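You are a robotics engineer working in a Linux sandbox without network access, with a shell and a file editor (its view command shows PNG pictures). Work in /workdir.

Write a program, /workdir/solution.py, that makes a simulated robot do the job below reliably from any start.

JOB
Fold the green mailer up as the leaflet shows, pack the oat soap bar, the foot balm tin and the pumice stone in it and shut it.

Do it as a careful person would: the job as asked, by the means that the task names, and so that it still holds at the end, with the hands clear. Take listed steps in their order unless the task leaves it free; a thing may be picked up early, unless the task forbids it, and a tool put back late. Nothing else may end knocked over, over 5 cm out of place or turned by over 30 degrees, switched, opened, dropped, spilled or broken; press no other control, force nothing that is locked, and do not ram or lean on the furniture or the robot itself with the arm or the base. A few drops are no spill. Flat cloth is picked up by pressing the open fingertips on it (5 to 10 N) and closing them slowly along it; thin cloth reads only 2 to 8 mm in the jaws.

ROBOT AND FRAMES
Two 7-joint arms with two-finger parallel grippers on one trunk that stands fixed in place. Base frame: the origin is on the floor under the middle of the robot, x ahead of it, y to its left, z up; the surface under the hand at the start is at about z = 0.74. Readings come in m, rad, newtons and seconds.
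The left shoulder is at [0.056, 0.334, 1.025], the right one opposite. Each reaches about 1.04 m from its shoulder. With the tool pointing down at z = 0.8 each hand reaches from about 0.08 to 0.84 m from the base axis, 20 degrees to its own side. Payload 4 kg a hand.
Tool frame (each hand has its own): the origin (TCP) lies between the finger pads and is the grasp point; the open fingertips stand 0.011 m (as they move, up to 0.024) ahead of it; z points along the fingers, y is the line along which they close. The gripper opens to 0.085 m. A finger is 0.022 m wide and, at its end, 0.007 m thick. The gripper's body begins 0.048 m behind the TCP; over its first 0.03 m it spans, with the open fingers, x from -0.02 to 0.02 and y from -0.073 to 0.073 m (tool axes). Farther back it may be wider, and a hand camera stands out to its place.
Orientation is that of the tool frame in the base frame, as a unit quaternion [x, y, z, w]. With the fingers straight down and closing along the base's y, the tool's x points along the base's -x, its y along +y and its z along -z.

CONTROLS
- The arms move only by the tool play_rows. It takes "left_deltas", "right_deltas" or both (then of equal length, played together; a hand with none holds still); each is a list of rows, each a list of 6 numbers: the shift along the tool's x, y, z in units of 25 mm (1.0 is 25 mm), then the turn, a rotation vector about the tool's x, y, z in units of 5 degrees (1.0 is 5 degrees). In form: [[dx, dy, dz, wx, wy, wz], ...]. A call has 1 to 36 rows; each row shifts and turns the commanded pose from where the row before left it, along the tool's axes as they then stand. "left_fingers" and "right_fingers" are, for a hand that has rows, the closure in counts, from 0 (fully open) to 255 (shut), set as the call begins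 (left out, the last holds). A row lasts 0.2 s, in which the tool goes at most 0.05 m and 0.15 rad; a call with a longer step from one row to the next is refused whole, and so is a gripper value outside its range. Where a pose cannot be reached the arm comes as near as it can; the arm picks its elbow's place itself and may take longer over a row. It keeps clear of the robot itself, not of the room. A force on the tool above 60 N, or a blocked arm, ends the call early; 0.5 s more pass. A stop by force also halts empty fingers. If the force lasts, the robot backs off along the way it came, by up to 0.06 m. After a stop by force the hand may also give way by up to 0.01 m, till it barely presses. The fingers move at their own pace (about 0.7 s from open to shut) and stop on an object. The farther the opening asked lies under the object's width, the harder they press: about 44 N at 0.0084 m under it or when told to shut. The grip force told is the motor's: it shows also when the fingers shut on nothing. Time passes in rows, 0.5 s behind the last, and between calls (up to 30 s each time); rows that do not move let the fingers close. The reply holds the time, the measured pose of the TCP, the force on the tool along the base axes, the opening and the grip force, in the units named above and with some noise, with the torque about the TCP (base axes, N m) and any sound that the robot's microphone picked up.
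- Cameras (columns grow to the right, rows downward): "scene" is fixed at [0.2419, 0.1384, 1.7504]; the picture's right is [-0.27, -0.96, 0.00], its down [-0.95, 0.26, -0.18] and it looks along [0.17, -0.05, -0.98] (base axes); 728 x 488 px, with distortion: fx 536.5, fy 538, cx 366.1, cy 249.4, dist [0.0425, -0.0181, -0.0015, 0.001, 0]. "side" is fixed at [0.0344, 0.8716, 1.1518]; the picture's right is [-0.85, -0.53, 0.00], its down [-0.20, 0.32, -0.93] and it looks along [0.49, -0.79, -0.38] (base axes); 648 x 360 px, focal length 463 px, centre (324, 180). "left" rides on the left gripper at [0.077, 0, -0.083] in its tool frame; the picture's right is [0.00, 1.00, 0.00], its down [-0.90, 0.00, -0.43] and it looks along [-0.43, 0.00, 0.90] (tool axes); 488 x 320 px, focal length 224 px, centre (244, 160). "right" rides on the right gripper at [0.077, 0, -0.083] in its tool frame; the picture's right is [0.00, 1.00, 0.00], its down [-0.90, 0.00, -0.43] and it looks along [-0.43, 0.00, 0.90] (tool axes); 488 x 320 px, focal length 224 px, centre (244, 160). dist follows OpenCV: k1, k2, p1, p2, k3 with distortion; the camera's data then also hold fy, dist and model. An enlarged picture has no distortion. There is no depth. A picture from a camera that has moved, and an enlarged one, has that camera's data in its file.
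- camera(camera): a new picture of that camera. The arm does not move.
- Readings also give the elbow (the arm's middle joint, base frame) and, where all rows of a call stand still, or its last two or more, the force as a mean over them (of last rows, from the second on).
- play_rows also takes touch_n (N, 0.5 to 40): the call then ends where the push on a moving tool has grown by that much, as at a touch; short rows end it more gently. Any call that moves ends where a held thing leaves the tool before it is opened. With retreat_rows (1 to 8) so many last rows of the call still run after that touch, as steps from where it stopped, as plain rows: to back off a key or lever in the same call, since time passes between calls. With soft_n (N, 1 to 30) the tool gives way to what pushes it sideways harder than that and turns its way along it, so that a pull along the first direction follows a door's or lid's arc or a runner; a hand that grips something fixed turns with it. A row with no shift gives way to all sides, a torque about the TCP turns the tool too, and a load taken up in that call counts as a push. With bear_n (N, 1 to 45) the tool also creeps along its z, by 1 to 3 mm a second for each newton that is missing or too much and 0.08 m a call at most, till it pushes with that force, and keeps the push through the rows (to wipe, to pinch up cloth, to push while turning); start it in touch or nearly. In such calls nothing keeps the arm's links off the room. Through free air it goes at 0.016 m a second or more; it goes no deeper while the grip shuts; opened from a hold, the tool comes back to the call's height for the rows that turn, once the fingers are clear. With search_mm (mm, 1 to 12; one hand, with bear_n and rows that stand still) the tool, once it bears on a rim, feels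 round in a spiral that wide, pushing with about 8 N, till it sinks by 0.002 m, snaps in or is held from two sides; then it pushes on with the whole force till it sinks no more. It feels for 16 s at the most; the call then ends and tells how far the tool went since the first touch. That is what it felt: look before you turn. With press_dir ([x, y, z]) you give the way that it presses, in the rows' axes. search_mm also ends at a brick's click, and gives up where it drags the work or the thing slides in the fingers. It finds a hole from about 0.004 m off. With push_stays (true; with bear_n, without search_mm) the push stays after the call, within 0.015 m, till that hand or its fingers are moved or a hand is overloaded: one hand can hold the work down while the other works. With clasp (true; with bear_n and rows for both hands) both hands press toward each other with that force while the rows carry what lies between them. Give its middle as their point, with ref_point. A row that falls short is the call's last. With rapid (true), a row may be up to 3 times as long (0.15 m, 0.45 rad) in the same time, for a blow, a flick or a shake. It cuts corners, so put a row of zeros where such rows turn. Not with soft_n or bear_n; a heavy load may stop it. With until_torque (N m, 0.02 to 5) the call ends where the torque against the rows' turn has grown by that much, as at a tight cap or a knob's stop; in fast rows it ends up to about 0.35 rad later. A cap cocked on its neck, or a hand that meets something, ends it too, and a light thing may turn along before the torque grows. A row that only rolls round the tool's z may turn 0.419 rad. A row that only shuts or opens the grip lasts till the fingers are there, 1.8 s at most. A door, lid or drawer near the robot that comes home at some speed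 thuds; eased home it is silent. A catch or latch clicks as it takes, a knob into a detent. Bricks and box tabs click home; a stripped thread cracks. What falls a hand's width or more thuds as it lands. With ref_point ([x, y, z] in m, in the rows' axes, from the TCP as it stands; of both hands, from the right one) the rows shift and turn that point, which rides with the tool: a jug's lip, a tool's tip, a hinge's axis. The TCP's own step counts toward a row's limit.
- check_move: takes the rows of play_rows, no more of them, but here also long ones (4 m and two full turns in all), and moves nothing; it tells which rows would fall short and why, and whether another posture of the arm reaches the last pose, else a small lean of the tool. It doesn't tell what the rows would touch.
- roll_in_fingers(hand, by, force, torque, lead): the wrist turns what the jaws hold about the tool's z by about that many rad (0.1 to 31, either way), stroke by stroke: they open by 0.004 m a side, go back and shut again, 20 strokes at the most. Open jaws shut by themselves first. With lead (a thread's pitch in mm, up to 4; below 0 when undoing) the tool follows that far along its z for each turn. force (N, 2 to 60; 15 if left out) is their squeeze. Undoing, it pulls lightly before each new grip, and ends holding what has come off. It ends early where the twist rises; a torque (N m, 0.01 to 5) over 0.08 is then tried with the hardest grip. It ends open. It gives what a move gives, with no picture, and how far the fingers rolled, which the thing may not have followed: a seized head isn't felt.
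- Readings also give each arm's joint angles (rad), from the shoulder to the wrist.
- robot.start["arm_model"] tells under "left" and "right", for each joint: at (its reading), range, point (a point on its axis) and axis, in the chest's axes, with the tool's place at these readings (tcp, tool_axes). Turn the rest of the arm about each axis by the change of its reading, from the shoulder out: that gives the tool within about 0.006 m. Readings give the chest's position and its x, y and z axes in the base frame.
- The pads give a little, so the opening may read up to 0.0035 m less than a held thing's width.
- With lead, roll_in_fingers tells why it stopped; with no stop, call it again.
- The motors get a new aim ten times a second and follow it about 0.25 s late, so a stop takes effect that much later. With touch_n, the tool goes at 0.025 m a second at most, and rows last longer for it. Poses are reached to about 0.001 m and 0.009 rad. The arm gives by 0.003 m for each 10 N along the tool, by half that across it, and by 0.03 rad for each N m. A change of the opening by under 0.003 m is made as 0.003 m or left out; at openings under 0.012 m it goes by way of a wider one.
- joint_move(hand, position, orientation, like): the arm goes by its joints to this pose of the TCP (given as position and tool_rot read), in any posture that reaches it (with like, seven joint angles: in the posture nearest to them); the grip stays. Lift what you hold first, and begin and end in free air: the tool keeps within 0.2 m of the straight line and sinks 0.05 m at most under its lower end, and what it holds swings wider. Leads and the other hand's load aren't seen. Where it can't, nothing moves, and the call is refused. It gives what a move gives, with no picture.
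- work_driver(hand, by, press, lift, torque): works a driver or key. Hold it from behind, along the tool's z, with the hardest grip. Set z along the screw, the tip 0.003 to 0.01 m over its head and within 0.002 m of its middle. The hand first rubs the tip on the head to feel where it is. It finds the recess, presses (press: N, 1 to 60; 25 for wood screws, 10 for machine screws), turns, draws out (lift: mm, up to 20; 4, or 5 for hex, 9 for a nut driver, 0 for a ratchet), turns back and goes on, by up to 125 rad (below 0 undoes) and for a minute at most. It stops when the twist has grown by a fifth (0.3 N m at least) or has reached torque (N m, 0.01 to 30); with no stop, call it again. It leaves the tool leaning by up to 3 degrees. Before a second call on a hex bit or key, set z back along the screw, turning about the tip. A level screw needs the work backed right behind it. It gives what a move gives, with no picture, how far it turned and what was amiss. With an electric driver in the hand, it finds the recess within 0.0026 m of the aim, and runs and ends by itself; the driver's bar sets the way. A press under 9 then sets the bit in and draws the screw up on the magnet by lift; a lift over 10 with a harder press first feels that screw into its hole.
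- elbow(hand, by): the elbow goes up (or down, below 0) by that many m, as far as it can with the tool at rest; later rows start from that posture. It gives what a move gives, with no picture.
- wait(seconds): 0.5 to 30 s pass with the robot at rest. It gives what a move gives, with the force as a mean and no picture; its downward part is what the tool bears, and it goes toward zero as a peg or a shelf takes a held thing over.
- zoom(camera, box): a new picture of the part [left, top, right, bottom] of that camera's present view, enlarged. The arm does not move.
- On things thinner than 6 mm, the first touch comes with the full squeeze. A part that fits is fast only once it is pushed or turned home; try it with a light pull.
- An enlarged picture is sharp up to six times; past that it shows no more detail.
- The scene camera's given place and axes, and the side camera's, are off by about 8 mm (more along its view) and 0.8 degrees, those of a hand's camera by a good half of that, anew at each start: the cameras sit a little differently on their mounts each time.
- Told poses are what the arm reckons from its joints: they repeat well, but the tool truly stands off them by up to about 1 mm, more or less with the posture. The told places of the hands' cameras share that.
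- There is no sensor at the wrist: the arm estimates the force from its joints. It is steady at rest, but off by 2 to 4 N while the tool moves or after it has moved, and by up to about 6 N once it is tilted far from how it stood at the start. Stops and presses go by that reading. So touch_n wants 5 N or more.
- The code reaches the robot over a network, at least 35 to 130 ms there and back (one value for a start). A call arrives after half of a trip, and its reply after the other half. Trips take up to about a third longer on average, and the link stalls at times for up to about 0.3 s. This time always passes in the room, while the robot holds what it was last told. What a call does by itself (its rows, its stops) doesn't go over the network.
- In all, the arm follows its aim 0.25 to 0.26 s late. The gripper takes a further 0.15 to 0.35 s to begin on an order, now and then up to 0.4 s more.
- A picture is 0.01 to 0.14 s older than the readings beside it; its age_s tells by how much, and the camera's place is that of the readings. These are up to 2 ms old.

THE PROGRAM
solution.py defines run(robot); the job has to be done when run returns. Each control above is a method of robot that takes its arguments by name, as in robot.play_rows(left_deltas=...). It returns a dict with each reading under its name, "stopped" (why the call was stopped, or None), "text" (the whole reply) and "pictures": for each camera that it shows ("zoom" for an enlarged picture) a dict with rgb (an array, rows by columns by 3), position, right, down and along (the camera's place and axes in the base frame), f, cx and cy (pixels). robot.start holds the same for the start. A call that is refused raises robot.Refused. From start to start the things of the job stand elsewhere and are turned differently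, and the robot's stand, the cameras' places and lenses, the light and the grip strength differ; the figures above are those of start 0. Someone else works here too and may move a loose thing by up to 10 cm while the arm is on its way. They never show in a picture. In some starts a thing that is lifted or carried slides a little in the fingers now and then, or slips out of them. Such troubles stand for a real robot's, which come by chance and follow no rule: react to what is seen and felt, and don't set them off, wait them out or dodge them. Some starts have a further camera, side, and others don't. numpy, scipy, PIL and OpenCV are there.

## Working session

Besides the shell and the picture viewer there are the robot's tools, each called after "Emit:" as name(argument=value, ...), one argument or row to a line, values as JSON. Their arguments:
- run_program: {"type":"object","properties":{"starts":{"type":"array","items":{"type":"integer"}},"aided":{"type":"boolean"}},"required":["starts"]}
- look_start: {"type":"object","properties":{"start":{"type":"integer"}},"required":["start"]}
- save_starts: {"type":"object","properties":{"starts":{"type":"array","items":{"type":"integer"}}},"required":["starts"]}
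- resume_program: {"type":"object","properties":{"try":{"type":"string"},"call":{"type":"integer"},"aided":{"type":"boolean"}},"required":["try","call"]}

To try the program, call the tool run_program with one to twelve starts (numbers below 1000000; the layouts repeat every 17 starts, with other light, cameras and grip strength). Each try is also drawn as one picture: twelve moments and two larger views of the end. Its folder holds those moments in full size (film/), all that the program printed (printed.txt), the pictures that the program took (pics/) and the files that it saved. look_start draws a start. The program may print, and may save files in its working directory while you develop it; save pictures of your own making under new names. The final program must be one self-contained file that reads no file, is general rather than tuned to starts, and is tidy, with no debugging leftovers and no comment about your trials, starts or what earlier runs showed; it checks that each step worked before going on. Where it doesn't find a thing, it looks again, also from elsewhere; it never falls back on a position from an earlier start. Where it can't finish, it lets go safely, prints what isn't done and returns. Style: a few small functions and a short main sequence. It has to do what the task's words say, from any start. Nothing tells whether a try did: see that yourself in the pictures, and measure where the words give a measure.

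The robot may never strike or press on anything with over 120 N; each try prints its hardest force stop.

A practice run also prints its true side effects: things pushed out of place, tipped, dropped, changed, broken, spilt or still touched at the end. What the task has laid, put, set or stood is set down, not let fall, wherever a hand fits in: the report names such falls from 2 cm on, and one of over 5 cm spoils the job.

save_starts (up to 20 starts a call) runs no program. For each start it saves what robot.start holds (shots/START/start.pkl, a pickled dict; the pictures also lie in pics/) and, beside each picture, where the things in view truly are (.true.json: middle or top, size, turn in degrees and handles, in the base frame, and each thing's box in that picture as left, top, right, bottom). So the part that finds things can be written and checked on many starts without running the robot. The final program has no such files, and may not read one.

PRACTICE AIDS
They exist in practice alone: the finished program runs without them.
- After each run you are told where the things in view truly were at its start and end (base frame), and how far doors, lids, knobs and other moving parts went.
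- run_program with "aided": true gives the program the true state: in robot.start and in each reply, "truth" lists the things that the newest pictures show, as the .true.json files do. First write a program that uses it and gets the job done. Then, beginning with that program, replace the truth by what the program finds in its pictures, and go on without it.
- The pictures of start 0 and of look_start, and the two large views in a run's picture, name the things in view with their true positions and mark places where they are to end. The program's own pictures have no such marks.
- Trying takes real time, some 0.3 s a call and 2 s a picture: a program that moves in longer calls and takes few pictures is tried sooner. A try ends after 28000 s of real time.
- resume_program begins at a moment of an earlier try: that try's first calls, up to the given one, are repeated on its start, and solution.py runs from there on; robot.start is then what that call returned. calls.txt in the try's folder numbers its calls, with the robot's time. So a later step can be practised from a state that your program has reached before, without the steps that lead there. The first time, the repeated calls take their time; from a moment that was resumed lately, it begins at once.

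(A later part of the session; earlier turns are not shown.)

Emit:
resume_program(
  try="runs/026_start0",
  call=114,
  aided=true,
)

```text
start 0: the program ran to its end; ended at 349 s after 69 calls; force stops 0; side effects: none; picture: runs/029_start0/film.png
truly, at the start (base frame, m): green mailer middle [0.405, 0.232, 0.741], turned -72.0 degrees; oat soap bar middle [0.469, -0.124, 0.755], turned 89.0 degrees; green mailer inside top [0.409, 0.233, 0.743], turned -72.0 degrees; foot balm tin middle [0.391, -0.122, 0.754], turned 89.0 degrees; pumice stone middle [0.313, -0.12, 0.755], turned 89.0 degrees; green mailer left lid wing middle [0.533, 0.376, 0.741], turned to 0.0 degrees (shut 90.0, open 0.0); green mailer left back ear middle [0.45, 0.361, 0.741], turned to 0.0 degrees (shut 90.0, open 0.0); green mailer lid middle [0.562, 0.282, 0.741], turned to -0.0 degrees (shut 90.0, open 0.0); gift tray middle [0.391, -0.122, 0.746], turned 89.0 degrees; green mailer back wall middle [0.485, 0.258, 0.741], turned to -0.0 degrees (shut 90.0, open 0.0); green mailer tuck flap middle [0.636, 0.306, 0.741], turned to -0.0 degrees (shut 90.0, open 0.0); green mailer left outer wall middle [0.37, 0.344, 0.741], turned to -0.0 degrees (shut 90.0, open 0.0); green mailer left wall top middle [0.36, 0.375, 0.741], turned to 0.0 degrees (shut 90.0, open 0.0); green mailer right inner wall middle [0.461, 0.059, 0.741], turned to 0.0 degrees (shut 90.0, open 0.0); green mailer left inner wall middle [0.35, 0.405, 0.741], turned to 0.0 degrees (shut 90.0, open 0.0); green mailer right lid wing middle [0.592, 0.189, 0.741], turned to 0.0 degrees (shut 90.0, open 0.0)
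truly, at the end (base frame, m): green mailer middle [0.453, 0.236, 0.741], turned -75.0 degrees; oat soap bar middle [0.462, 0.186, 0.754], turned -167.0 degrees; foot balm tin middle [0.432, 0.235, 0.754], turned 101.0 degrees; pumice stone middle [0.438, 0.284, 0.754], turned -167.0 degrees; green mailer left wall top middle [0.431, 0.318, 0.8], turned to 87.6 degrees (shut 90.0, open 0.0); green mailer lid middle [0.453, 0.236, 0.799], turned to 89.6 degrees (shut 90.0, open 0.0); green mailer left outer wall middle [0.431, 0.322, 0.771], turned to 89.5 degrees (shut 90.0, open 0.0); green mailer left lid wing middle [0.433, 0.311, 0.778], turned to 88.9 degrees (shut 90.0, open 0.0); green mailer left inner wall middle [0.432, 0.315, 0.771], turned to 91.7 degrees (shut 90.0, open 0.0); green mailer tuck flap middle [0.403, 0.223, 0.772], turned to 90.0 degrees (shut 90.0, open 0.0); green mailer front wall middle [0.4, 0.222, 0.77], turned to 89.1 degrees (shut 90.0, open 0.0); green mailer right wall top middle [0.474, 0.153, 0.8], turned to 87.3 degrees (shut 90.0, open 0.0); green mailer right lid wing middle [0.472, 0.161, 0.778], turned to 88.9 degrees (shut 90.0, open 0.0); green mailer back wall middle [0.505, 0.249, 0.771], turned to 91.2 degrees (shut 90.0, open 0.0); green mailer right inner wall middle [0.473, 0.157, 0.771], turned to 92.0 degrees (shut 90.0, open 0.0); green mailer right outer wall middle [0.475, 0.15, 0.771], turned to 89.5 degrees (shut 90.0, open 0.0)
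truly, parts that move: green mailer left lid wing turns from 90 (shut) to 0 (open) degrees: 0 at the start, -1.6 to 146 on the way, 88.9 at the end; green mailer left back ear turns from 90 (shut) to 0 (open) degrees: 0 at the start, 0 to 0 on the way, 0 at the end; green mailer lid turns from 90 (shut) to 0 (open) degrees: -0 at the start, -0.1 to 89.6 on the way, 89.6 at the end; green mailer back wall turns from 90 (shut) to 0 (open) degrees: -0 at the start, -0 to 91.3 on the way, 91.2 at the end; green mailer tuck flap turns from 90 (shut) to 0 (open) degrees: -0 at the start, -3.6 to 118.7 on the way, 90 at the end; green mailer left outer wall turns from 90 (shut) to 0 (open) degrees: -0 at the start, -0 to 89.5 on the way, 89.5 at the end; green mailer left wall top turns from 90 (shut) to 0 (open) degrees: 0 at the start, 0 to 87.6 on the way, 87.6 at the end; green mailer right inner wall turns from 90 (shut) to 0 (open) degrees: 0 at the start, 0 to 92 on the way, 92 at the end
 tuck held |r tip[ 42.3  35.8 178.5] F[-1.  2.  4.] g3/38 |l tip[-66.4  55.1 123.9] F[ 0.  3. -2.] g3/39 | ![0. 0. 1.] -88 LWt=88 LiW=92 LoW=90 RWt=87 RbE=90 RiW=92 Rlidwing=64 bW=90 tuck=52
[48] 310s wing 80 |l tip[-87.2  47.9 125.8] F[-2.  2. -3.] g36/0 |r tip[ 43.5  36.2 178.8] F[2. 2. 4.] g3/38 | ![ 1. -1.  2.] -87 LWt=88 LiW=92 Llidwing=70 LoW=90 RWt=87 RbE=90 RiW=92 Rlidwing=64 bW=90 tuck=52
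[49] 312s wing 120 |l tip[-58.8  51.8 135. ] F[-3.  1. -3.] g36/0 |r tip[ 43.6  36.8 178.7] F[1. 3. 4.] g3/38 | ![ 1. -0.  2.] -88 LWt=88 LiW=92 Llidwing=129 LoW=90 RWt=87 RbE=90 RiW=92 Rlidwing=64 bW=90 tuck=52
[50] 313s wedge |l tip[-60.5  49.7 135. ] F[-2.  1. -2.] g14/1 |r tip[ 43.   35.9 178.3] F[0. 3. 3.] g3/38 | ![0. 2. 2.] -88 LWt=88 LiW=92 Llidwing=143 LoW=90 RWt=87 RbE=90 RiW=92 Rlidwing=64 bW=90 lid=2 tuck=50
[54] 321s both |l tip[-61.5  50.4 135.1] F[-4.  3. -2.] g15/1 |r tip[ 68.6  50.5 133.3] F[1. 1. 3.] g16/2 | ![0. 4. 1.] -87 LWt=88 LiW=92 Llidwing=143 LoW=90 RWt=87 RbE=90 RiW=92 Rlidwing=123 RoW=90 lid=1 tuck=50
[55] 324s 50 |l tip[-61.2  -6.3 104. ] F[-2.  2. -1.] g15/2 |r tip[ 67.6  -6.5 102.8] F[1. 2. 6.] g17/2 | ![-1.  0.  1.] -87 LWt=88 LiW=92 Llidwing=146 LoW=90 RWt=87 RbE=90 RfE=90 RiW=92 Rlidwing=122 RoW=90 lid=47
[57] 326s wing out |l tip[-61.   -6.3 104.5] F[-2.  2.  1.] g15/3 | ![-1.  0.  1.] -87 LWt=88 LiW=92 Llidwing=145 LoW=90 RWt=87 RfE=90 RiW=92 Rlidwing=88 RoW=90 lid=47 tuck=50
[59] 334s tuck |r tip[-32.3 -45.   96.7] F[ 2. -2.  2.] g0/35 |l tip[-61.9  -4.4 104.2] F[-2.  4. -1.] g15/2 | ![-4. 11.  1.] -78 LWt=88 LiW=92 Llidwing=143 LoW=90 RWt=87 RfE=90 Rlidwing=88 bW=91 fW=89 lid=47 tuck=108
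[60] 336s 68 |l tip[-61.1 -15.9  83.5] F[-2.  7. -0.] g15/3 |r tip[-31.  -52.6  68.7] F[ 1. -1.  1.] g0/36 | ![-6. 13.  2.] -75 LWt=88 LiW=92 Llidwing=143 LoW=90 RWt=87 RfE=90 Rlidwing=88 bW=91 fW=89 lid=65 tuck=104
[62] 339s on lid |r tip[-14.3 -16.7 102.3] F[-0.  2.  4.] g0/35 | ![-6. 13.  2.] -75 LWt=88 LiW=92 Llidwing=144 LoW=90 RWt=87 RfE=90 Rlidwing=88 bW=91 fW=89 lid=66 tuck=104
[64] 342s left out |r tip[-14.2 -17.4 100.4] F[-0.  2.  3.] g0/35 | ![-5. 13.  2.] -76 LWt=88 LiW=92 Llidwing=88 LoW=90 RWt=87 RfE=90 Rlidwing=88 bW=91 fW=89 lid=68 tuck=104
[65] 344s shut |r tip[-14.  -25.4  63.9] F[-1.  1.  2.] g0/36 | ![-5. 12.  1.] -75 LWt=88 LiW=92 Llidwing=89 LoW=90 RWt=87 RfE=90 RiW=92 Rlidwing=89 fW=89 lid=90 tuck=90
[67] 349s off | ![-5. 12.  1.] -75 LWt=88 LiW=92 Llidwing=89 LoW=90 RWt=87 RfE=90 Rlidwing=89 bW=91 fW=89 lid=90 tuck=90
```

```bash
cd /workdir && ls dev runs && wc -l dev/*.py && cat dev/lib2.py
```

```text
dev:
a.png
arm.py
b.png
cmp.py
dry.py
e.py
e1.py
e2.py
e3.py
e4.py
e5.py
e6.py
e7.py
e8.py
geo.py
jp.py
last.sh
lib0.py
lib1.py
lib2.py
log.pkl
m1.png
m2.png
maps.png
maps.py
mk.py
model.py
mont.py
opt.py
q.pkl
rect.png
rect.py
s1.py
s2.py
s3.py
s4.py

runs:
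002_start3
003_start3
004_start0
005_start0
006_start0
007_start0
008_start0
009_start0
010_start0
011_start0
012_start0
013_start0
014_start0
015_start0
015_start14
016_start0
017_start0
018_start0
019_start0
020_start0
021_start0
022_start0
023_start0
024_start0
025_start0
026_start0
027_start0
028_start0
029_start0
   29 dev/arm.py
   15 dev/cmp.py
   53 dev/dry.py
   14 dev/e.py
   18 dev/e1.py
   13 dev/e2.py
   14 dev/e3.py
   16 dev/e4.py
   16 dev/e5.py
   19 dev/e6.py
   13 dev/e7.py
   18 dev/e8.py
   15 dev/geo.py
    9 dev/jp.py
   17 dev/lib0.py
  101 dev/lib1.py
  143 dev/lib2.py
   19 dev/maps.py
   15 dev/mk.py
   84 dev/model.py
   11 dev/mont.py
   24 dev/opt.py
   15 dev/rect.py
   32 dev/s1.py
   45 dev/s2.py
   38 dev/s3.py
   84 dev/s4.py
  890 total
import numpy as np, cv2, json
from scipy.spatial.transform import Rotation as Rot
np.set_printoptions(precision=1,suppress=True,linewidth=200)
def rot(axis,deg):
    a={'x':[1,0,0],'y':[0,1,0],'z':[0,0,1]}[axis] if isinstance(axis,str) else axis
    return Rot.from_rotvec(np.array(a,float)/np.linalg.norm(a)*np.radians(deg)).as_matrix()
DOWN=np.diag([-1.,1,-1])
sind=lambda a:np.sin(np.radians(a)); cosd=lambda a:np.cos(np.radians(a))
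L,R_='left','right'
def tiplen(gap): return 11+np.sqrt(57.5**2-(37-(85-gap)/2)**2)-44
def counts(gap): return int(np.clip(round(255*(1-gap/85)),0,255))
def ori(spin,front=0,right=0): return rot('x',front)@rot('y',right)@rot('z',spin)@DOWN
TIP=(0,0,24.2)
SHORT={'front':'f','back':'b','left':'L','right':'R','wall':'W','ear':'E','outer':'o','inner':'i','top':'t','lid':'lid','wing':'wing','tuck':'tuck','flap':''}
LOG=[]
class Stop(Exception): pass
def run(robot):
    try: main(Bot(robot),'dry' in robot.start)
    except Stop as e: print('STOP',e)
    finally:
        if LOG:
            with open('log.txt','w') as f: f.write(''.join(LOG))
class Bot:
    def __init__(s,robot):
        s.robot=robot; s.r=robot.start; s.n=0; s.cams={}
        s.cmd={h:s.meas(h) for h in(L,R_)}
        s.T={}; s.o=np.zeros(3); s.B=np.eye(3); s.note(s.r)
    def note(s,r):
        for t in r.get('truth',[]) or []: s.T[t['name'].replace('green mailer ','')]=t
    def call(s,name,**k):
        s.n+=1
        r=getattr(s.robot,name)(**k); s.note(r)
        if 'left_position' in r:
            s.r=r
            if not 'dry' in s.robot.start: LOG.append(json.dumps([s.n,name,k,{q:r[q] for q in r if q.startswith(('left_','right_'))},r.get('truth'),s.cmd],default=lambda a:a.tolist())+'\n')
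        if name not in('zoom','camera'):
            for l in r['text'].split('\n'):
                if not l.startswith(('t:','left_','right_','chest','left joints allow','right joints allow','stops so far')): print(f'   >{s.n}',l[:250])
        return r
    def restore(s,D):
        for h in D: s.cmd[h]=(np.array(D[h][0]),np.array(D[h][1]))
    def posture(s,h,pose):
        p,R=pose; y=s.split(R,h)[0]
        like=[-.7,1.2,-1.5,2.1,1.25,1.35,.2-np.radians(y-90)] if h==L else [.5,1.2,-1.2,1.3,1.1,1.35,np.radians(y+90)]
        s.call('joint_move',hand=h,position=list(p/1000),orientation=list(Rot.from_matrix(R).as_quat()),like=[float(v) for v in like]); s.cmd[h]=pose
    def frame(s):
        if 'green mailer' not in s.T: s.call('camera',camera='scene')
        t=s.T['green mailer']; s.o=np.array(t['centre'][:2]+[0.74])*1000; s.B=rot('z',t['yaw'])
    def meas(s,h): return np.array(s.r[h+'_position'])*1000, Rot.from_quat(s.r[h+'_tool_rot']).as_matrix()
    def local(s,h,pt=(0,0,0)):
        p,R=s.meas(h); return s.B.T@(p+R@np.array(pt)-s.o)
    def force(s,h): return s.B.T@np.array(s.r.get(h+'_mean force',s.r[h+'_force']))
    def W(s,p,R,pt=TIP):
        R=s.B@R; return s.o+s.B@np.array(p,float)-R@np.array(pt,float),R
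    def up(s,h,d=(0,0,100)): p,R=s.cmd[h]; return p+s.B@np.array(d,float),R
    def rows(s,h,way,step,ang):
        p0,R0=s.cmd[h]; out=[]
        for p1,R1 in way:
            rv=Rot.from_matrix(R0.T@R1).as_rotvec()
            n=max(1,int(np.ceil(max(np.linalg.norm(p1-p0)/step,np.degrees(np.linalg.norm(rv))/ang)-1e-6)))
            R=R0
            for i in range(n):
                out.append([float(v) for v in list(R.T@(p1-p0)/n/25)+list(rv/n/np.radians(5))]); R=R@Rot.from_rotvec(rv/n).as_matrix()
            p0,R0=p1,R1
        s.cmd[h]=(p0,R0)
        return out
    def play(s,left=None,right=None,lg=None,rg=None,step=45,ang=8,still=0,**k):
        rows={}
        for h,w,g in((L,left,lg),(R_,right,rg)):
            if w is not None or g is not None: rows[h]=s.rows(h,w or [s.cmd[h]],step,ang)
        n=max(len(v) for v in rows.values())+still
        for h in rows: rows[h]+=[[0]*6]*(n-len(rows[h]))
        for i in range(0,n,36):
            a={h+'_deltas':v[i:i+36] for h,v in rows.items()}
            for h,g in((L,lg),(R_,rg)):
                if g is not None and i==0: a[h+'_fingers']=counts(g)
            r=s.call('play_rows',**a,**k)
            if r['stopped'] or 'short' in r['text']:
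                for h in rows: s.cmd[h]=s.meas(h)
                if 'touch_n' not in k: s.joints(); raise Stop('stopped')
                break
        if 'bear_n' in k:
            for h in rows: s.cmd[h]=s.meas(h)
        return r
    def go(s,h,way=None,gap=None,**k): return s.play(**{h:way,h[0]+'g':gap},**k)
    def show(s,tag='',*hs):
        o=f"[{s.n}] {s.r['t']:.0f}s {tag}"
        for h in hs:
            g=s.r[h+'_finger_gap']*1000
            o+=f" |{h[0]} tip{s.local(h,(0,0,tiplen(g)))} F{s.force(h).round()} g{g:.0f}/{s.r[h+'_gripper_force']:.0f}"
        print(o,'|',s.angles())
    def joints(s):
        for h in(L,R_): print('   ',h,np.round(s.r[h+'_joint angles'],1),'elbow',np.round(np.array(s.r[h+'_elbow'])*100))
    def angles(s,r=None):
        r=r or s.r; o=[]
        for t in r.get('truth',[]):
            n=t['name'].replace('green mailer ','')
            if 'now' in t and abs(t['now'])>0.9: o.append(''.join(SHORT[w] for w in n.split())+f"={t['now']:.0f}")
            if n=='green mailer': o.append(f"!{(s.B.T@(np.array(t['centre'])*1000-s.o)).round()} {t['yaw']:.0f}"+(f" tilt{t['tilt']}" if t['tilt'] else ''))
        return ' '.join(sorted(o))
    def look(s,cam='side',c=(0,0,40),half=170):
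        p=s.robot.start.get('pictures',{}).get(cam)
        if p is None:
            if cam not in s.cams: s.cams[cam]=s.call('camera',camera=cam)['pictures'][cam]
            p=s.cams[cam]
        d=(s.o+s.B@np.array(c))/1000-p['position']; z=d@p['along']
        u,v=p['cx']+p['f']*(d@p['right'])/z,p['cy']+p['f']*(d@p['down'])/z
        H,W=p['rgb'].shape[:2]; w=min(p['f']*half/1000/z,W/2-1); hh=w*H/W
        u=np.clip(u,w,W-w); v=np.clip(v,hh,H-hh)
        return s.call('zoom',camera=cam,box=[int(u-w),int(v-hh),int(u+w),int(v+hh)])
    def split(s,R,h):
        z=R[:,2]; ax=np.cross([0,0,-1],z); a=np.arctan2(np.linalg.norm(ax),-z[2])
        lv=ax/max(np.linalg.norm(ax),1e-9)*a
        Y=Rot.from_rotvec(-lv).as_matrix()@R@DOWN.T
        lo=-35 if h==L else -305
        return (np.degrees(np.arctan2(Y[1,0],Y[0,0]))-lo)%360+lo,lv
    def sweep(s,h,*poses):
        p0,R0=s.cmd[h]; out=[]
        for p1,R1 in poses:
            y0,l0=s.split(R0,h); y1,l1=s.split(R1,h)
            n=max(1,int(np.ceil(max(np.linalg.norm(p1-p0)/44,(abs(y1-y0)+np.degrees(np.linalg.norm(l1-l0)))/7.9))))
            out+=[(p0+(p1-p0)*t,Rot.from_rotvec(l0+(l1-l0)*t).as_matrix()@rot('z',y0+(y1-y0)*t)@DOWN) for t in np.arange(1,n+1)/n]
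            p0,R0=p1,R1
        return out
class Side:
    """poses at one wall: u outward from its crease, z up, t along it"""
    def __init__(s,b,h,turn,dist,flip=1,t=0): s.b,s.h,s.Q,s.d,s.f,s.t=b,h,rot('z',turn),dist,flip,t
    def __call__(s,u,z,lean,ref,roll=0,yaw=0,t=None):
        R=s.Q@rot('z',yaw)@rot('x',lean)@rot('y',roll)@rot('z',0 if s.f>0 else 180)@DOWN
        return s.b.W(s.Q@[s.t if t is None else t,-s.d-u,z],R,np.array(ref)*[s.f,s.f,1])
def pad(gap,x=0): return (x,-gap/2,tiplen(gap))
NOSE=(0,6.5,24.2)
def chain(lengths,angles):
    k=np.cumsum(angles); return np.array([np.dot(lengths,cosd(k)),np.dot(lengths,sind(k))])
def onwall(a,r): return r*cosd(a)+1.5*sind(a),1.5+r*sind(a)-1.5*cosd(a)
Bot.hint=lambda *a,**k:None
def hand(s): return R_ if s>0 else L
def scoop(b,S,length,pre,rs,lean,G=50):
    """from the table in front of the edge: lift by friction, roll a corner under; returns E(angle,inset,lean,roll)"""
    C=pad(G,9*rs)
    def E(a,pre,lean,roll=24,yaw=2): return S((length-pre)*cosd(a),(length-pre)*sind(a)-1,lean,C,roll*rs,yaw*rs)
    A=lambda z:np.degrees(np.arcsin(z/length))
    return E,[E(0,pre,4,0,-2),E(0,pre,4,0,-2),E(A(6),pre,4,0,-2),E(A(10),pre,4,10,-2),E(A(15),pre,4,24,-2)]
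```

```bash
cd /workdir && cat dev/s1.py dev/s2.py dev/s3.py dev/s4.py dev/e.py
```

```text
def square_up(b,trials):
    b.frame()
    def P(s,z,t=0):
        B=rot('z',y0+t*(y1-y0)); R=rot('z',-90)@ori(90+30*-s,0,8*s)
        return o0+t*(np.array([400,220,740])-o0)+B@[125*s,0,z]-R@TIP,R
    first=True
    for y1,z,v in trials:
        o0=b.o.copy(); y0=b.T['green mailer']['yaw']
        if first: b.play(left=b.sweep(L,P(-1,100),P(-1,12)),right=b.sweep(R_,P(1,100),P(1,12)),lg=0,rg=0); first=False
        else: b.play(left=[b.up(L,(0,0,14)),P(-1,10)],right=[b.up(R_,(0,0,14)),P(1,10)])
        b.play(left=[P(-1,z)],right=[P(1,z)],step=7)
        n=int(max(abs(y0-y1)/v,np.linalg.norm(o0[:2]-(400,220))/12))+1
        b.play(left=[P(-1,z,t) for t in np.arange(1,n+1)/n],right=[P(1,z,t) for t in np.arange(1,n+1)/n])
        b.frame(); b.show(f'turned {y0} to {y1} z{z} v{v}',L,R_)
def back_lift(b):
    S=Side(b,L,180,54,1,25); G=50; C=pad(G,9)
    H=ori(0,33,20)
    b.play(left=b.sweep(L,b.up(L,(0,0,40)),S(224,80,4,C),S(224,10,4,C)),right=b.sweep(R_,b.up(R_,(0,0,40)),b.W((20,-42,40),H),b.W((20,-42,12),H)),lg=G)
    b.play(left=[S(224,-1.5,4,C,0,-2)],right=[b.W((20,-42,-3),H)],step=5); b.show('down',L,R_)
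def back_raise(b):
    b.frame(); S=Side(b,L,180,54,1,25); G=50; C=pad(G,9)
    def E(a,pre,*k): return S((214.5-pre)*cosd(a),(214.5-pre)*sind(a)-1,k[0],C,*k[1:])
    b.go(L,[E(0,5,4,0,-2),E(0,5,4,0,-2),E(2,5,4,0,-2),E(4,5,4,10,-2),E(7,5,4,24,-2),E(11,3,16,24,0),E(16,1,27,24,2)],step=6,ang=5); b.show('rolled',L)
    b.go(L,[E(a,1+(a-24)/9,27,24,2) for a in (24,30,36,42)],step=25); b.show('42',L)
    b.go(L,[E(48,6,28,22,2),E(54,14,30,15,0),E(60,22,30,8,0),E(68,25,25,0,0)],step=25); b.show('68',L)
    b.go(L,[E(a,25,25-(a-68)*.3,0,0) for a in range(76,101,8)],step=30); b.show('100',L,R_)
    b.go(L,[E(a,25,25-(a-68)*.3,0,0) for a in range(108,133,8)],step=30); b.show('132',L,R_)
    b.go(L,[E(a,25,25-(a-68)*.3,0,0) for a in range(124,80,-6)],step=30); b.show('82',L)
    b.go(L,[E(a,25,25-(a-68)*.3,0,0) for a in range(76,63,-6)]+[E(64,-30,25,0,0)],step=20); b.show('off',L)
def slide_back(b):
    if 'dry' in b.robot.start: b.robot.x=442
    b.go(L,b.sweep(L,b.W((-30,150,275),ori(180)))); b.play(right=[b.up(R_,(0,42,0))],step=12); b.frame(); b.show('slid',R_)
def holder(b,s,x,y,front,out,turn=60):
    """hand s presses at (x,y) leaning to its own side: (approach poses, pressed pose)"""
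    H=ori(90-s*(90+turn),front,s*out); return [b.W((x,y,12),H,TIP+np.array([0,0,60])),b.W((x,y,12),H)],b.W((x,y,-6),H)
def front_wall(b):
    b.hint(bW=58,lid=6)
    S=Side(b,R_,0,54,1,28); G=50; C=pad(G,9); way,press=holder(b,-1,0,25,10,35)
    b.play(left=b.sweep(L,b.W((-30,120,270),ori(180)),b.W((-60,0,230),ori(210,5,-20)),*way),
           right=b.sweep(R_,b.up(R_,(0,-10,30)),S(68,50,4,C),S(68,10,4,C)),lg=0,rg=G)
    b.play(right=[S(68,-1.5,4,C,0,-2)],left=[press],step=5); b.frame(); b.show('down',L,R_); b.joints()
    b.hint('fW RfE LfE')
    E,way=scoop(b,S,58,9,1,40)
    b.go(R_,way+[E(17,9,20,24,0),E(20,9,40)],step=5,ang=6); b.show('rolled',R_)
    b.go(R_,[E(30,11,45),E(42,12,45,16),E(55,12,45,6,0),E(68,12,45,0,0)],step=10); b.show('68',R_)
    b.go(R_,[E(a,12,45,0,0) for a in range(80,131,10)],step=12); b.show('130',R_); b.look(c=(0,-20,60))
    b.go(R_,[E(a,12,45,0,0) for a in range(120,69,-10)]+[E(60,12,45,0,0),E(52,12,45,0,0),E(45,-25,45,0,0)],step=12); b.show('off',R_)
    b.hint(fW=66)
def ears(b,s,first):
    h,g=hand(s),hand(-s); spin=0 if s>0 else 180; n='LR'[s>0]
    for sy in(-1,1):
        def P(x,y,z,out,front=0): return b.W((s*x,sy*y,z),ori(spin,front*(sy>0),s*out))
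        b.hint('')
        if sy<0:
            way,press=holder(b,-s,-65,5,15,28) if s>0 else holder(b,1,48,-8,2,22)
            b.play(**{h:b.sweep(h,*first[h],P(150,102,40,38),P(116,100,16,38)),g:b.sweep(g,*first[g],*way),h[0]+'g':0,g[0]+'g':0})
            b.go(g,[press],step=6); b.frame()
        else: b.go(h,b.sweep(h,P(160,-20,80,30),P(170,70,45,38),P(150,102,30,38),P(116,100,16,38)))
        b.show('behind',h)
        b.hint(n+'fb'[sy>0]+'E',bW=70 if sy>0 else 56)
        b.go(h,[P(116,80,16,36),P(114,60,18,32,8),P(108,42,22,20+8*(sy>0),22)],step=10); b.show('ear a',h)
        b.go(h,[P(92,30,24,10,24),P(74,31,23,0,22),P(57,43+4*(sy>0),22-3*(sy>0),0,12)],step=10); b.show('ear b',h); b.hint(n+'fb'[sy>0]+'E',bW=56)
        b.go(h,[P(74,31,26,0,18),P(92,24,30,10,20),P(110,5,40,15,15),P(130,0,70,25,10)],step=12); b.show('off',h)
        b.hint(**{n+'fb'[sy>0]+'E':78})
def side_up(b,s,first=None):
    h,g=hand(s),hand(-s); n='LR'[s>0]; G=50; rs=-s; C=pad(G,9*rs)
    S=Side(b,h,90*s,88.3,s,0)
    k={h:b.sweep(h,*(first[h] if first else []),S(130,70,4,C),S(130,10,4,C)),h[0]+'g':G}; way,press=holder(b,-s,-s*20,0,10,22)
    if first: k.update({g:b.sweep(g,*first[g],*way),g[0]+'g':0})
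    b.play(**k); b.play(**{h:[S(130,-1.5,4,C,0,-2*rs)],**({g:[press]} if first else {})},step=5); b.frame(); b.show('down',h)
    b.hint(f'{n}oW {n}Wt {n}iW')
    E,way=scoop(b,S,120.2,6,rs,40)
    b.go(h,way+[E(11,6,18,24,0),E(15,6,34)],step=5,ang=6); b.show('rolled',h)
    b.go(h,[E(23,10,40),E(33,14,40),E(44,17,40,16),E(56,18,38,6,0),E(68,20,34,0,0)],step=20); b.show('68',h)
    b.go(h,[E(a,i,30,0,0) for a,i in((80,32),(92,48),(104,62),(116,66))],step=20); b.show('116',h); b.look(c=(s*60,0,50))
    b.go(h,[E(a,i,30,0,0) for a,i in((104,62),(92,48),(80,32),(68,18))]+[E(52,18,34,0,0),E(45,10,38,0,0),E(42,-25,38,0,0),E(55,-60,30,0,0)],step=20); b.show('off',h)
    b.hint(**{n+'oW':55,n+'iW':5,n+'Wt':5})
def vpress(b):
    def V(y,z,front,gap,x=-88,out=14): return b.W((x,y,z),ori(180,front,-out),(0,0,tiplen(gap)))
    b.hint('LfE LbE')
    b.play(left=b.sweep(L,V(12,110,-7,85,-105),V(12,80,-7,85,-92)),right=b.sweep(R_,b.up(R_,(15,-5,75)),b.W((125,-45,110),ori(20,20,20)),b.W((120,-70,110),ori(90,30,10))),lg=85,rg=0); b.frame(); b.show('hover',L,R_)
    b.go(L,[V(12,63.5,-7,85,-92),V(-5,62,-7,85,-91),V(-5,57,0,85,-91)],step=6,ang=4); b.show('front on',L)
    b.hint('LfE LbE',fW=80,bW=70)
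    b.go(L,[V(0,54,4,62,-90)],62,still=1)
    b.go(L,[V(6,50,9,44,-89)],44,still=1)
    b.hint('LfE LbE',fW=90,bW=88,LfE=88,LbE=88,RfE=83,RbE=83)
    b.go(L,[V(6,45,13,26,-88)],26,still=1)
    b.go(L,[V(7,39.5,15,14,-87)],14,still=1); b.frame(); b.show('V',L,R_)
def pinch_ears(b):
    def P(x,back,gap): return b.W((x,11,14),ori(90,35),(0,0,tiplen(gap)+back))
    b.go(R_,b.sweep(R_,P(88,75,28),P(88,50,28)),28); b.go(R_,[P(88,0,28)],step=12); b.show('astride',R_); b.look(c=(60,0,50),half=130)
    b.hint('RfE RbE',RfE=90,RbE=90)
    b.go(R_,[P(85,0,3)],0,still=3); b.show('pinched',R_,L)
def side_scoop(b,s,first):
    h=hand(s); n='LR'[s>0]; G=50; rs=-s; C=pad(G,9*rs)
    S=Side(b,h,90*s,88.3,s,0)
    b.go(h,b.sweep(h,*first,S(130,70,4,C),S(130,10,4,C)),G); b.frame(); b.show('free',hand(-s))
    b.go(h,[S(130,-1.5,4,C,0,-2*rs)],step=5); b.show('down',h)
    b.hint(f'{n}oW {n}Wt {n}iW '+b.keep)
    E,way=scoop(b,S,120.2,6,rs,40)
    b.go(h,way+[E(11,6,18,24,0),E(15,6,34)],step=5,ang=6); b.show('rolled',h,hand(-s))
    b.go(h,[E(23,8,40),E(33,10,40),E(44,10,40,16),E(54,10,38,15,0)],step=20); b.show('54',h,hand(-s)); b.look(c=(s*60,0,50))
    b.go(h,[E(44,10,40,15,0),E(33,10,40,15,0),E(24,6,40,15,0),E(20,-25,40,15,0),E(30,-50,40,15,0)],step=20); b.show('off',h)
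def roll(b,s):
    h=hand(s); n='LR'[s>0]; S=Side(b,h,90*s,88.3,s,-5*s); G=48; ro=-15*s
    def Q(u,z,lean,g): return S(u,z,lean,(0,g/2,tiplen(g)),ro)
    b.go(h,b.sweep(h,Q(150,60,48,0),Q(135,22,48,0)),0); b.show('outside',h)
    b.go(h,[Q(100,20,48,0)]+[Q(86*cosd(a),86*sind(a),48-(a-20)/3.5,0) for a in(20,32,44,56,66)],step=15); b.show('66',h,hand(-s))
    b.go(h,[Q(11,92,30,G)],G,still=1); b.show('up',h); b.look(c=(60*s,0,50),half=130)
    b.go(h,[Q(-10,96,27,G),Q(-31,85,20,G),Q(-42,65,10,G)],step=10); b.show('90',h,hand(-s)); b.look(c=(60*s,0,50),half=130)
    b.go(h,[Q(-44,49,4,G),Q(-43,36,0,G)],step=8); b.show('130',h); b.look(c=(60*s,0,50),half=130)
    for g,z in((36,30),(24,26),(15,25),(10,25)):
        b.go(h,[Q(2.5-g-(g==10),z,0,g)],g,still=1); b.show(f'g{g}',h)
    b.go(h,[Q(-7.5,25,0,8)],8,still=2); b.show('pinch',h,hand(-s))
    b.go(h,[Q(-7.5,20,0,8)],step=2.5); b.show('down',h,hand(-s)); b.look(c=(60*s,0,50),half=130)
def right_side(b):
    def P(x,back,gap): return b.W((x,11,14),ori(90,35),(0,0,tiplen(gap)+back))
    b.hint('LoW LWt LiW LfE LbE RfE RbE',LoW=90,LWt=90,LiW=90,LfE=90,LbE=90)
    b.go(L,[b.up(L,(0,0,-3))],step=3); b.show('deeper',L)
    b.go(R_,gap=24,still=2); b.show('let go',L,R_)
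    b.keep='LoW LWt LiW LfE LbE'
    b.go(R_,[P(87,0,24),P(88,75,24)],step=25)
    side_scoop(b,1,[b.W((150,-40,90),ori(60,20,15))]); roll(b,1)
    b.go(R_,[b.up(R_,(0,0,-3))],step=3); b.show('deeper',R_)
    b.play(lg=22,rg=22,still=2); b.play(left=[b.up(L,(0,-20,75))],right=[b.up(R_,(0,-20,75))]); b.frame(); b.show('clear',L,R_); b.call('camera',camera='left'); b.look()
def onlid(b,s,th,x,l,d,pt,tilt=20,yaw=0):
    """hand s comes from its side; pt of the tool at x, l along the lid, d in front of it"""
    Q=rot('x',th); return b.W(np.array([0,54.1,59.4])+Q@[s*x,-d,l],Q@rot('z',s*yaw)@ori(0 if s>0 else 180,0,s*(90-tilt)),pt)
def press_tops(b):
    for s in(1,-1):
        h=hand(s); P=lambda z:b.W((s*84,0,z),ori(90,15))
        b.go(h,[P(80),P(66)],0)
        for z in(58,55,52): b.go(h,[P(z)],step=3); b.show(f'top {z}',h)
        b.go(h,[P(100)]); b.show('off',h)
def hold_lid(b,s,first):
    h=hand(s); P=lambda x,th=0:onlid(b,s,th,x,65,0,TIP)
    b.hint('',LoW=90,LWt=90,LiW=90,RoW=90,RWt=90,RiW=90,bW=90,fW=90,lid=0,RfE=90,RbE=90)
    b.go(h,b.sweep(h,*first,P(150),P(64)),36); b.hint('lid Llidwing Rlidwing'); b.go(h,gap=0,still=4); b.show('lid held',h)
def pack(b):
    for name,w,x,depth in(('pumice stone',40,-1,17),('oat soap bar',44,1,17),('foot balm tin',48,0,10)):
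        t=b.T.get(name,dict(centre=[.39,-.12,.755],yaw=89,size=[0,0,.022])); c=np.array(t['centre'])*1000; H=t['size'][2]*1000; lean=14*abs(x)
        Rp=rot('z',(t['yaw']%180-180 if x else -90)-90)@ori(90,lean)
        G=lambda dz,g:(c+[0,0,H/2-depth+dz]-Rp@[0,0,tiplen(g)],Rp)
        b.go(R_,b.sweep(R_,b.up(R_,(0,0,20)),G(100,w),G(30,w)),w+18); b.go(R_,[G(0,w)],step=15); b.go(R_,gap=w-5,still=4); b.show('gripped',R_)
        Rb=ori(90,lean) if x else ori(0); B=lambda dz,y=3:b.W((22*x if x else -1,y,3+H-depth+dz),Rb,(0,0,tiplen(w)))
        b.go(R_,b.sweep(R_,G(85,w),B(80,-3 if x else -12))); b.show('over',R_)
        y=3 if x else -14; b.go(R_,[B(50,y),B(30,y),B(15,y),B(6,y),B(0 if x else 3,y)]); b.show('set',R_)
        b.go(R_,gap=w+4,still=3); b.go(R_,[b.up(R_,(0,-4,30 if x else 80))],step=15)
        if x:
            P=lambda u,z:b.W((x*(u-w-12.5),3,z),ori(90,lean))
            b.go(R_,[P(19+w/2,34)],0,still=2); b.go(R_,[P(19+w/2,9),P(71+x,9)],step=12); b.show('pushed',R_); b.go(R_,[P(62,9),P(62,90)],step=20)
        b.call('camera',camera='right'); b.frame(); t=b.T.get(name)
        if t: print(name,b.B.T@(np.array(t['centre'])*1000-b.o),t['yaw'],t.get('tilt'))
def front_pad(s,g): return (11,-s*g/2,tiplen(g))
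def FP(b,s,x,d,g,l=87,th=0): return onlid(b,s,th,x,l,d,front_pad(s,g),12,6)
WG={1:16,-1:14}
def wedge(b,s,th=0): return FP(b,s,65 if s>0 else 57,WG[s]-1.8,WG[s],th=th)
def wing(b,s,first):
    h=hand(s); G=36; n='LR'[s>0]; F=lambda x,d,g=G,l=87:FP(b,s,x,d,g,l)
    b.hint('')
    b.go(h,b.sweep(h,*first,F(150,-24),F(112,-18,l=78)),G); b.hint(n+'lidwing lid')
    b.go(h,[F(78.7+33*cosd(a),33*sind(a)-8,l=78) for a in(0,20,40,60,80)],step=10); b.show('wing 80',h,hand(-s))
    b.go(h,[F(76,26,l=80),F(65 if s>0 else 57,21)],step=8); b.show('wing 120',h,hand(-s))
    b.go(h,[wedge(b,s)],WG[s],still=3); b.show('wedge',h,hand(-s)); b.hint(n+'lidwing lid',**{n+'lidwing':135})
SIDE=ori(90,18,30)
def touching(R,n):
    """the corner of the shut fingertips that meets a face with the outward normal n"""
    m=R.T@n; return np.array([-11*np.clip(4*m[0],-1,1),-7*np.clip(4*m[1],-1,1),24.2])
def ontuck(b,th,psi,r,off=0,R=SIDE,x=-30):
    a=th+psi; e=np.array([0,-sind(a),cosd(a)]); n=np.array([0,cosd(a),sind(a)])
    c=np.array([x,54.1-104.8*sind(th),59.4+104.8*cosd(th)])+r*e+(1.5+off)*n
    return b.W(c,R,touching(R,n))
def bend_tuck(b):
    R=ori(0,10,15); T=lambda p,off=0,x=0:ontuck(b,0,p,38,off,R,x)
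    b.hint(''); b.go(R_,b.sweep(R_,b.up(R_,(0,-10,90)),b.W((0,30,250),R),b.W((0,80,245),R),T(0,20)),0); b.hint('tuck')
    b.go(R_,[T(p) for p in range(0,121,15)],step=12); b.show('tuck bent',R_,L); b.look(c=(0,30,130),half=130)
    b.go(R_,[T(90),T(65),T(58,10),b.W((60,0,240),R)],step=20); b.show('tuck free',L); b.hint('',tuck=58)
def grip_tuck(b):
    Q=rot('x',52); T=lambda x:b.W(np.array([x,54.1,164.2])+Q@[0,0,25+(x-35)*.2],Q@ori(0,0,78))
    b.go(R_,[FP(b,1,72,20,26)],26,still=1); b.go(R_,[FP(b,1,120,20,26)],step=15); b.show('wing free',L); b.hint('tuck',Rlidwing=78)
    b.go(R_,b.sweep(R_,T(120),T(42)),32,step=25); b.go(R_,gap=0,still=4); b.show('tuck held',R_,L)
    return T
def shut(b):
    bend_tuck(b); wing(b,1,[b.W((170,30,200),ori(0,0,50))]); T=grip_tuck(b)
    b.hint('Llidwing lid'); b.go(L,gap=36,still=2); b.go(L,[onlid(b,-1,0,150,65,0,TIP)])
    wing(b,-1,[])
    b.hint('tuck'); b.go(R_,gap=26,still=2); b.go(R_,b.sweep(R_,T(120),FP(b,1,120,19,26),FP(b,1,95,19,26))); b.hint('Rlidwing lid')
    b.go(R_,[FP(b,1,68,19,26)],step=8); b.go(R_,[wedge(b,1)],16,still=3); b.show('both',L,R_)
    b.hint('lid Llidwing Rlidwing tuck')
    b.play(left=[wedge(b,-1,th) for th in range(5,51,5)],right=[wedge(b,1,th) for th in range(5,51,5)]); b.hint('lid Llidwing Rlidwing',lid=50); b.show('50',L,R_)
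    b.go(R_,[FP(b,1,68,17,24,th=50)],24,still=1); b.go(R_,[FP(b,1,84,17,24,th=50),FP(b,1,100,17,24,th=50),FP(b,1,140,17,24,th=50)],step=14); b.hint('lid Llidwing',Rlidwing=90); b.show('wing out',L)
    b.go(R_,b.sweep(R_,b.W((135,-55,170),SIDE),b.W((40,-50,195),SIDE),ontuck(b,50,45,38,25)),0); b.hint('lid Llidwing tuck')
    b.go(R_,[ontuck(b,50,p,r) for p,r in((55,38),(70,37),(85,35),(100,32),(114,28))],step=10); b.show('tuck',R_,L); b.hint('lid Llidwing tuck',tuck=114)
    T=(54,58,62,65,68); b.play(left=[wedge(b,-1,th) for th in T],right=[ontuck(b,th,114,26) for th in T]); b.hint('lid Llidwing tuck',lid=68); b.show('68',L,R_); b.call('camera',camera='right')
    Ld=lambda th,off:b.W((-10,54.1-92*sind(th)+(1.5+off)*cosd(th),59.4+92*cosd(th)+(1.5+off)*sind(th)),SIDE,touching(SIDE,np.array([0,0,1])))
    b.go(R_,[ontuck(b,68,105,26,12),ontuck(b,68,105,-20,12),Ld(68,15),Ld(68,0)],step=15); b.show('on lid',R_)
    b.go(L,[FP(b,-1,60,13,24,th=68)],24,still=1); b.go(L,[FP(b,-1,x,13,24,th=68) for x in(84,100,140)],step=14); b.show('left out',R_)
    b.go(R_,[Ld(th,0) for th in(72,76,80,84,88,91)],step=8); b.show('shut',R_)
    b.go(R_,[Ld(90,50)],step=10); b.call('wait',seconds=2); b.show('off'); b.look(c=(0,0,50),half=130); b.call('camera',camera='right')
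def main(b,dry):
    b.frame()
    if dry:
        b.posture(L,b.W((-150,0,200),ori(180))); b.posture(R_,b.W((150,0,200),ori(0)))
        square_up(b,[(-97,-5,4)]); back_lift(b); back_raise(b)
        slide_back(b); front_wall(b)
        ears(b,1,{R_:[b.up(R_,(30,-10,10))],L:[b.up(L,(0,0,15))]})
        ears(b,-1,{L:[b.up(L,(-30,-10,50)),b.W((-160,-40,90),ori(200,10,-35))],R_:[b.W((110,-5,110),ori(-30,10,22))]})
        vpress(b); pinch_ears(b)
        b.keep='RfE RbE'
        side_scoop(b,-1,[b.up(L,(-12,-12,50))]); roll(b,-1); right_side(b)
        press_tops(b); hold_lid(b,-1,[b.W((-170,-20,110),ori(120,15,-20))])
    else: b.restore(CMD); b.call('camera',camera='scene')
    b.hint(''); pack(b); shut(b)
```

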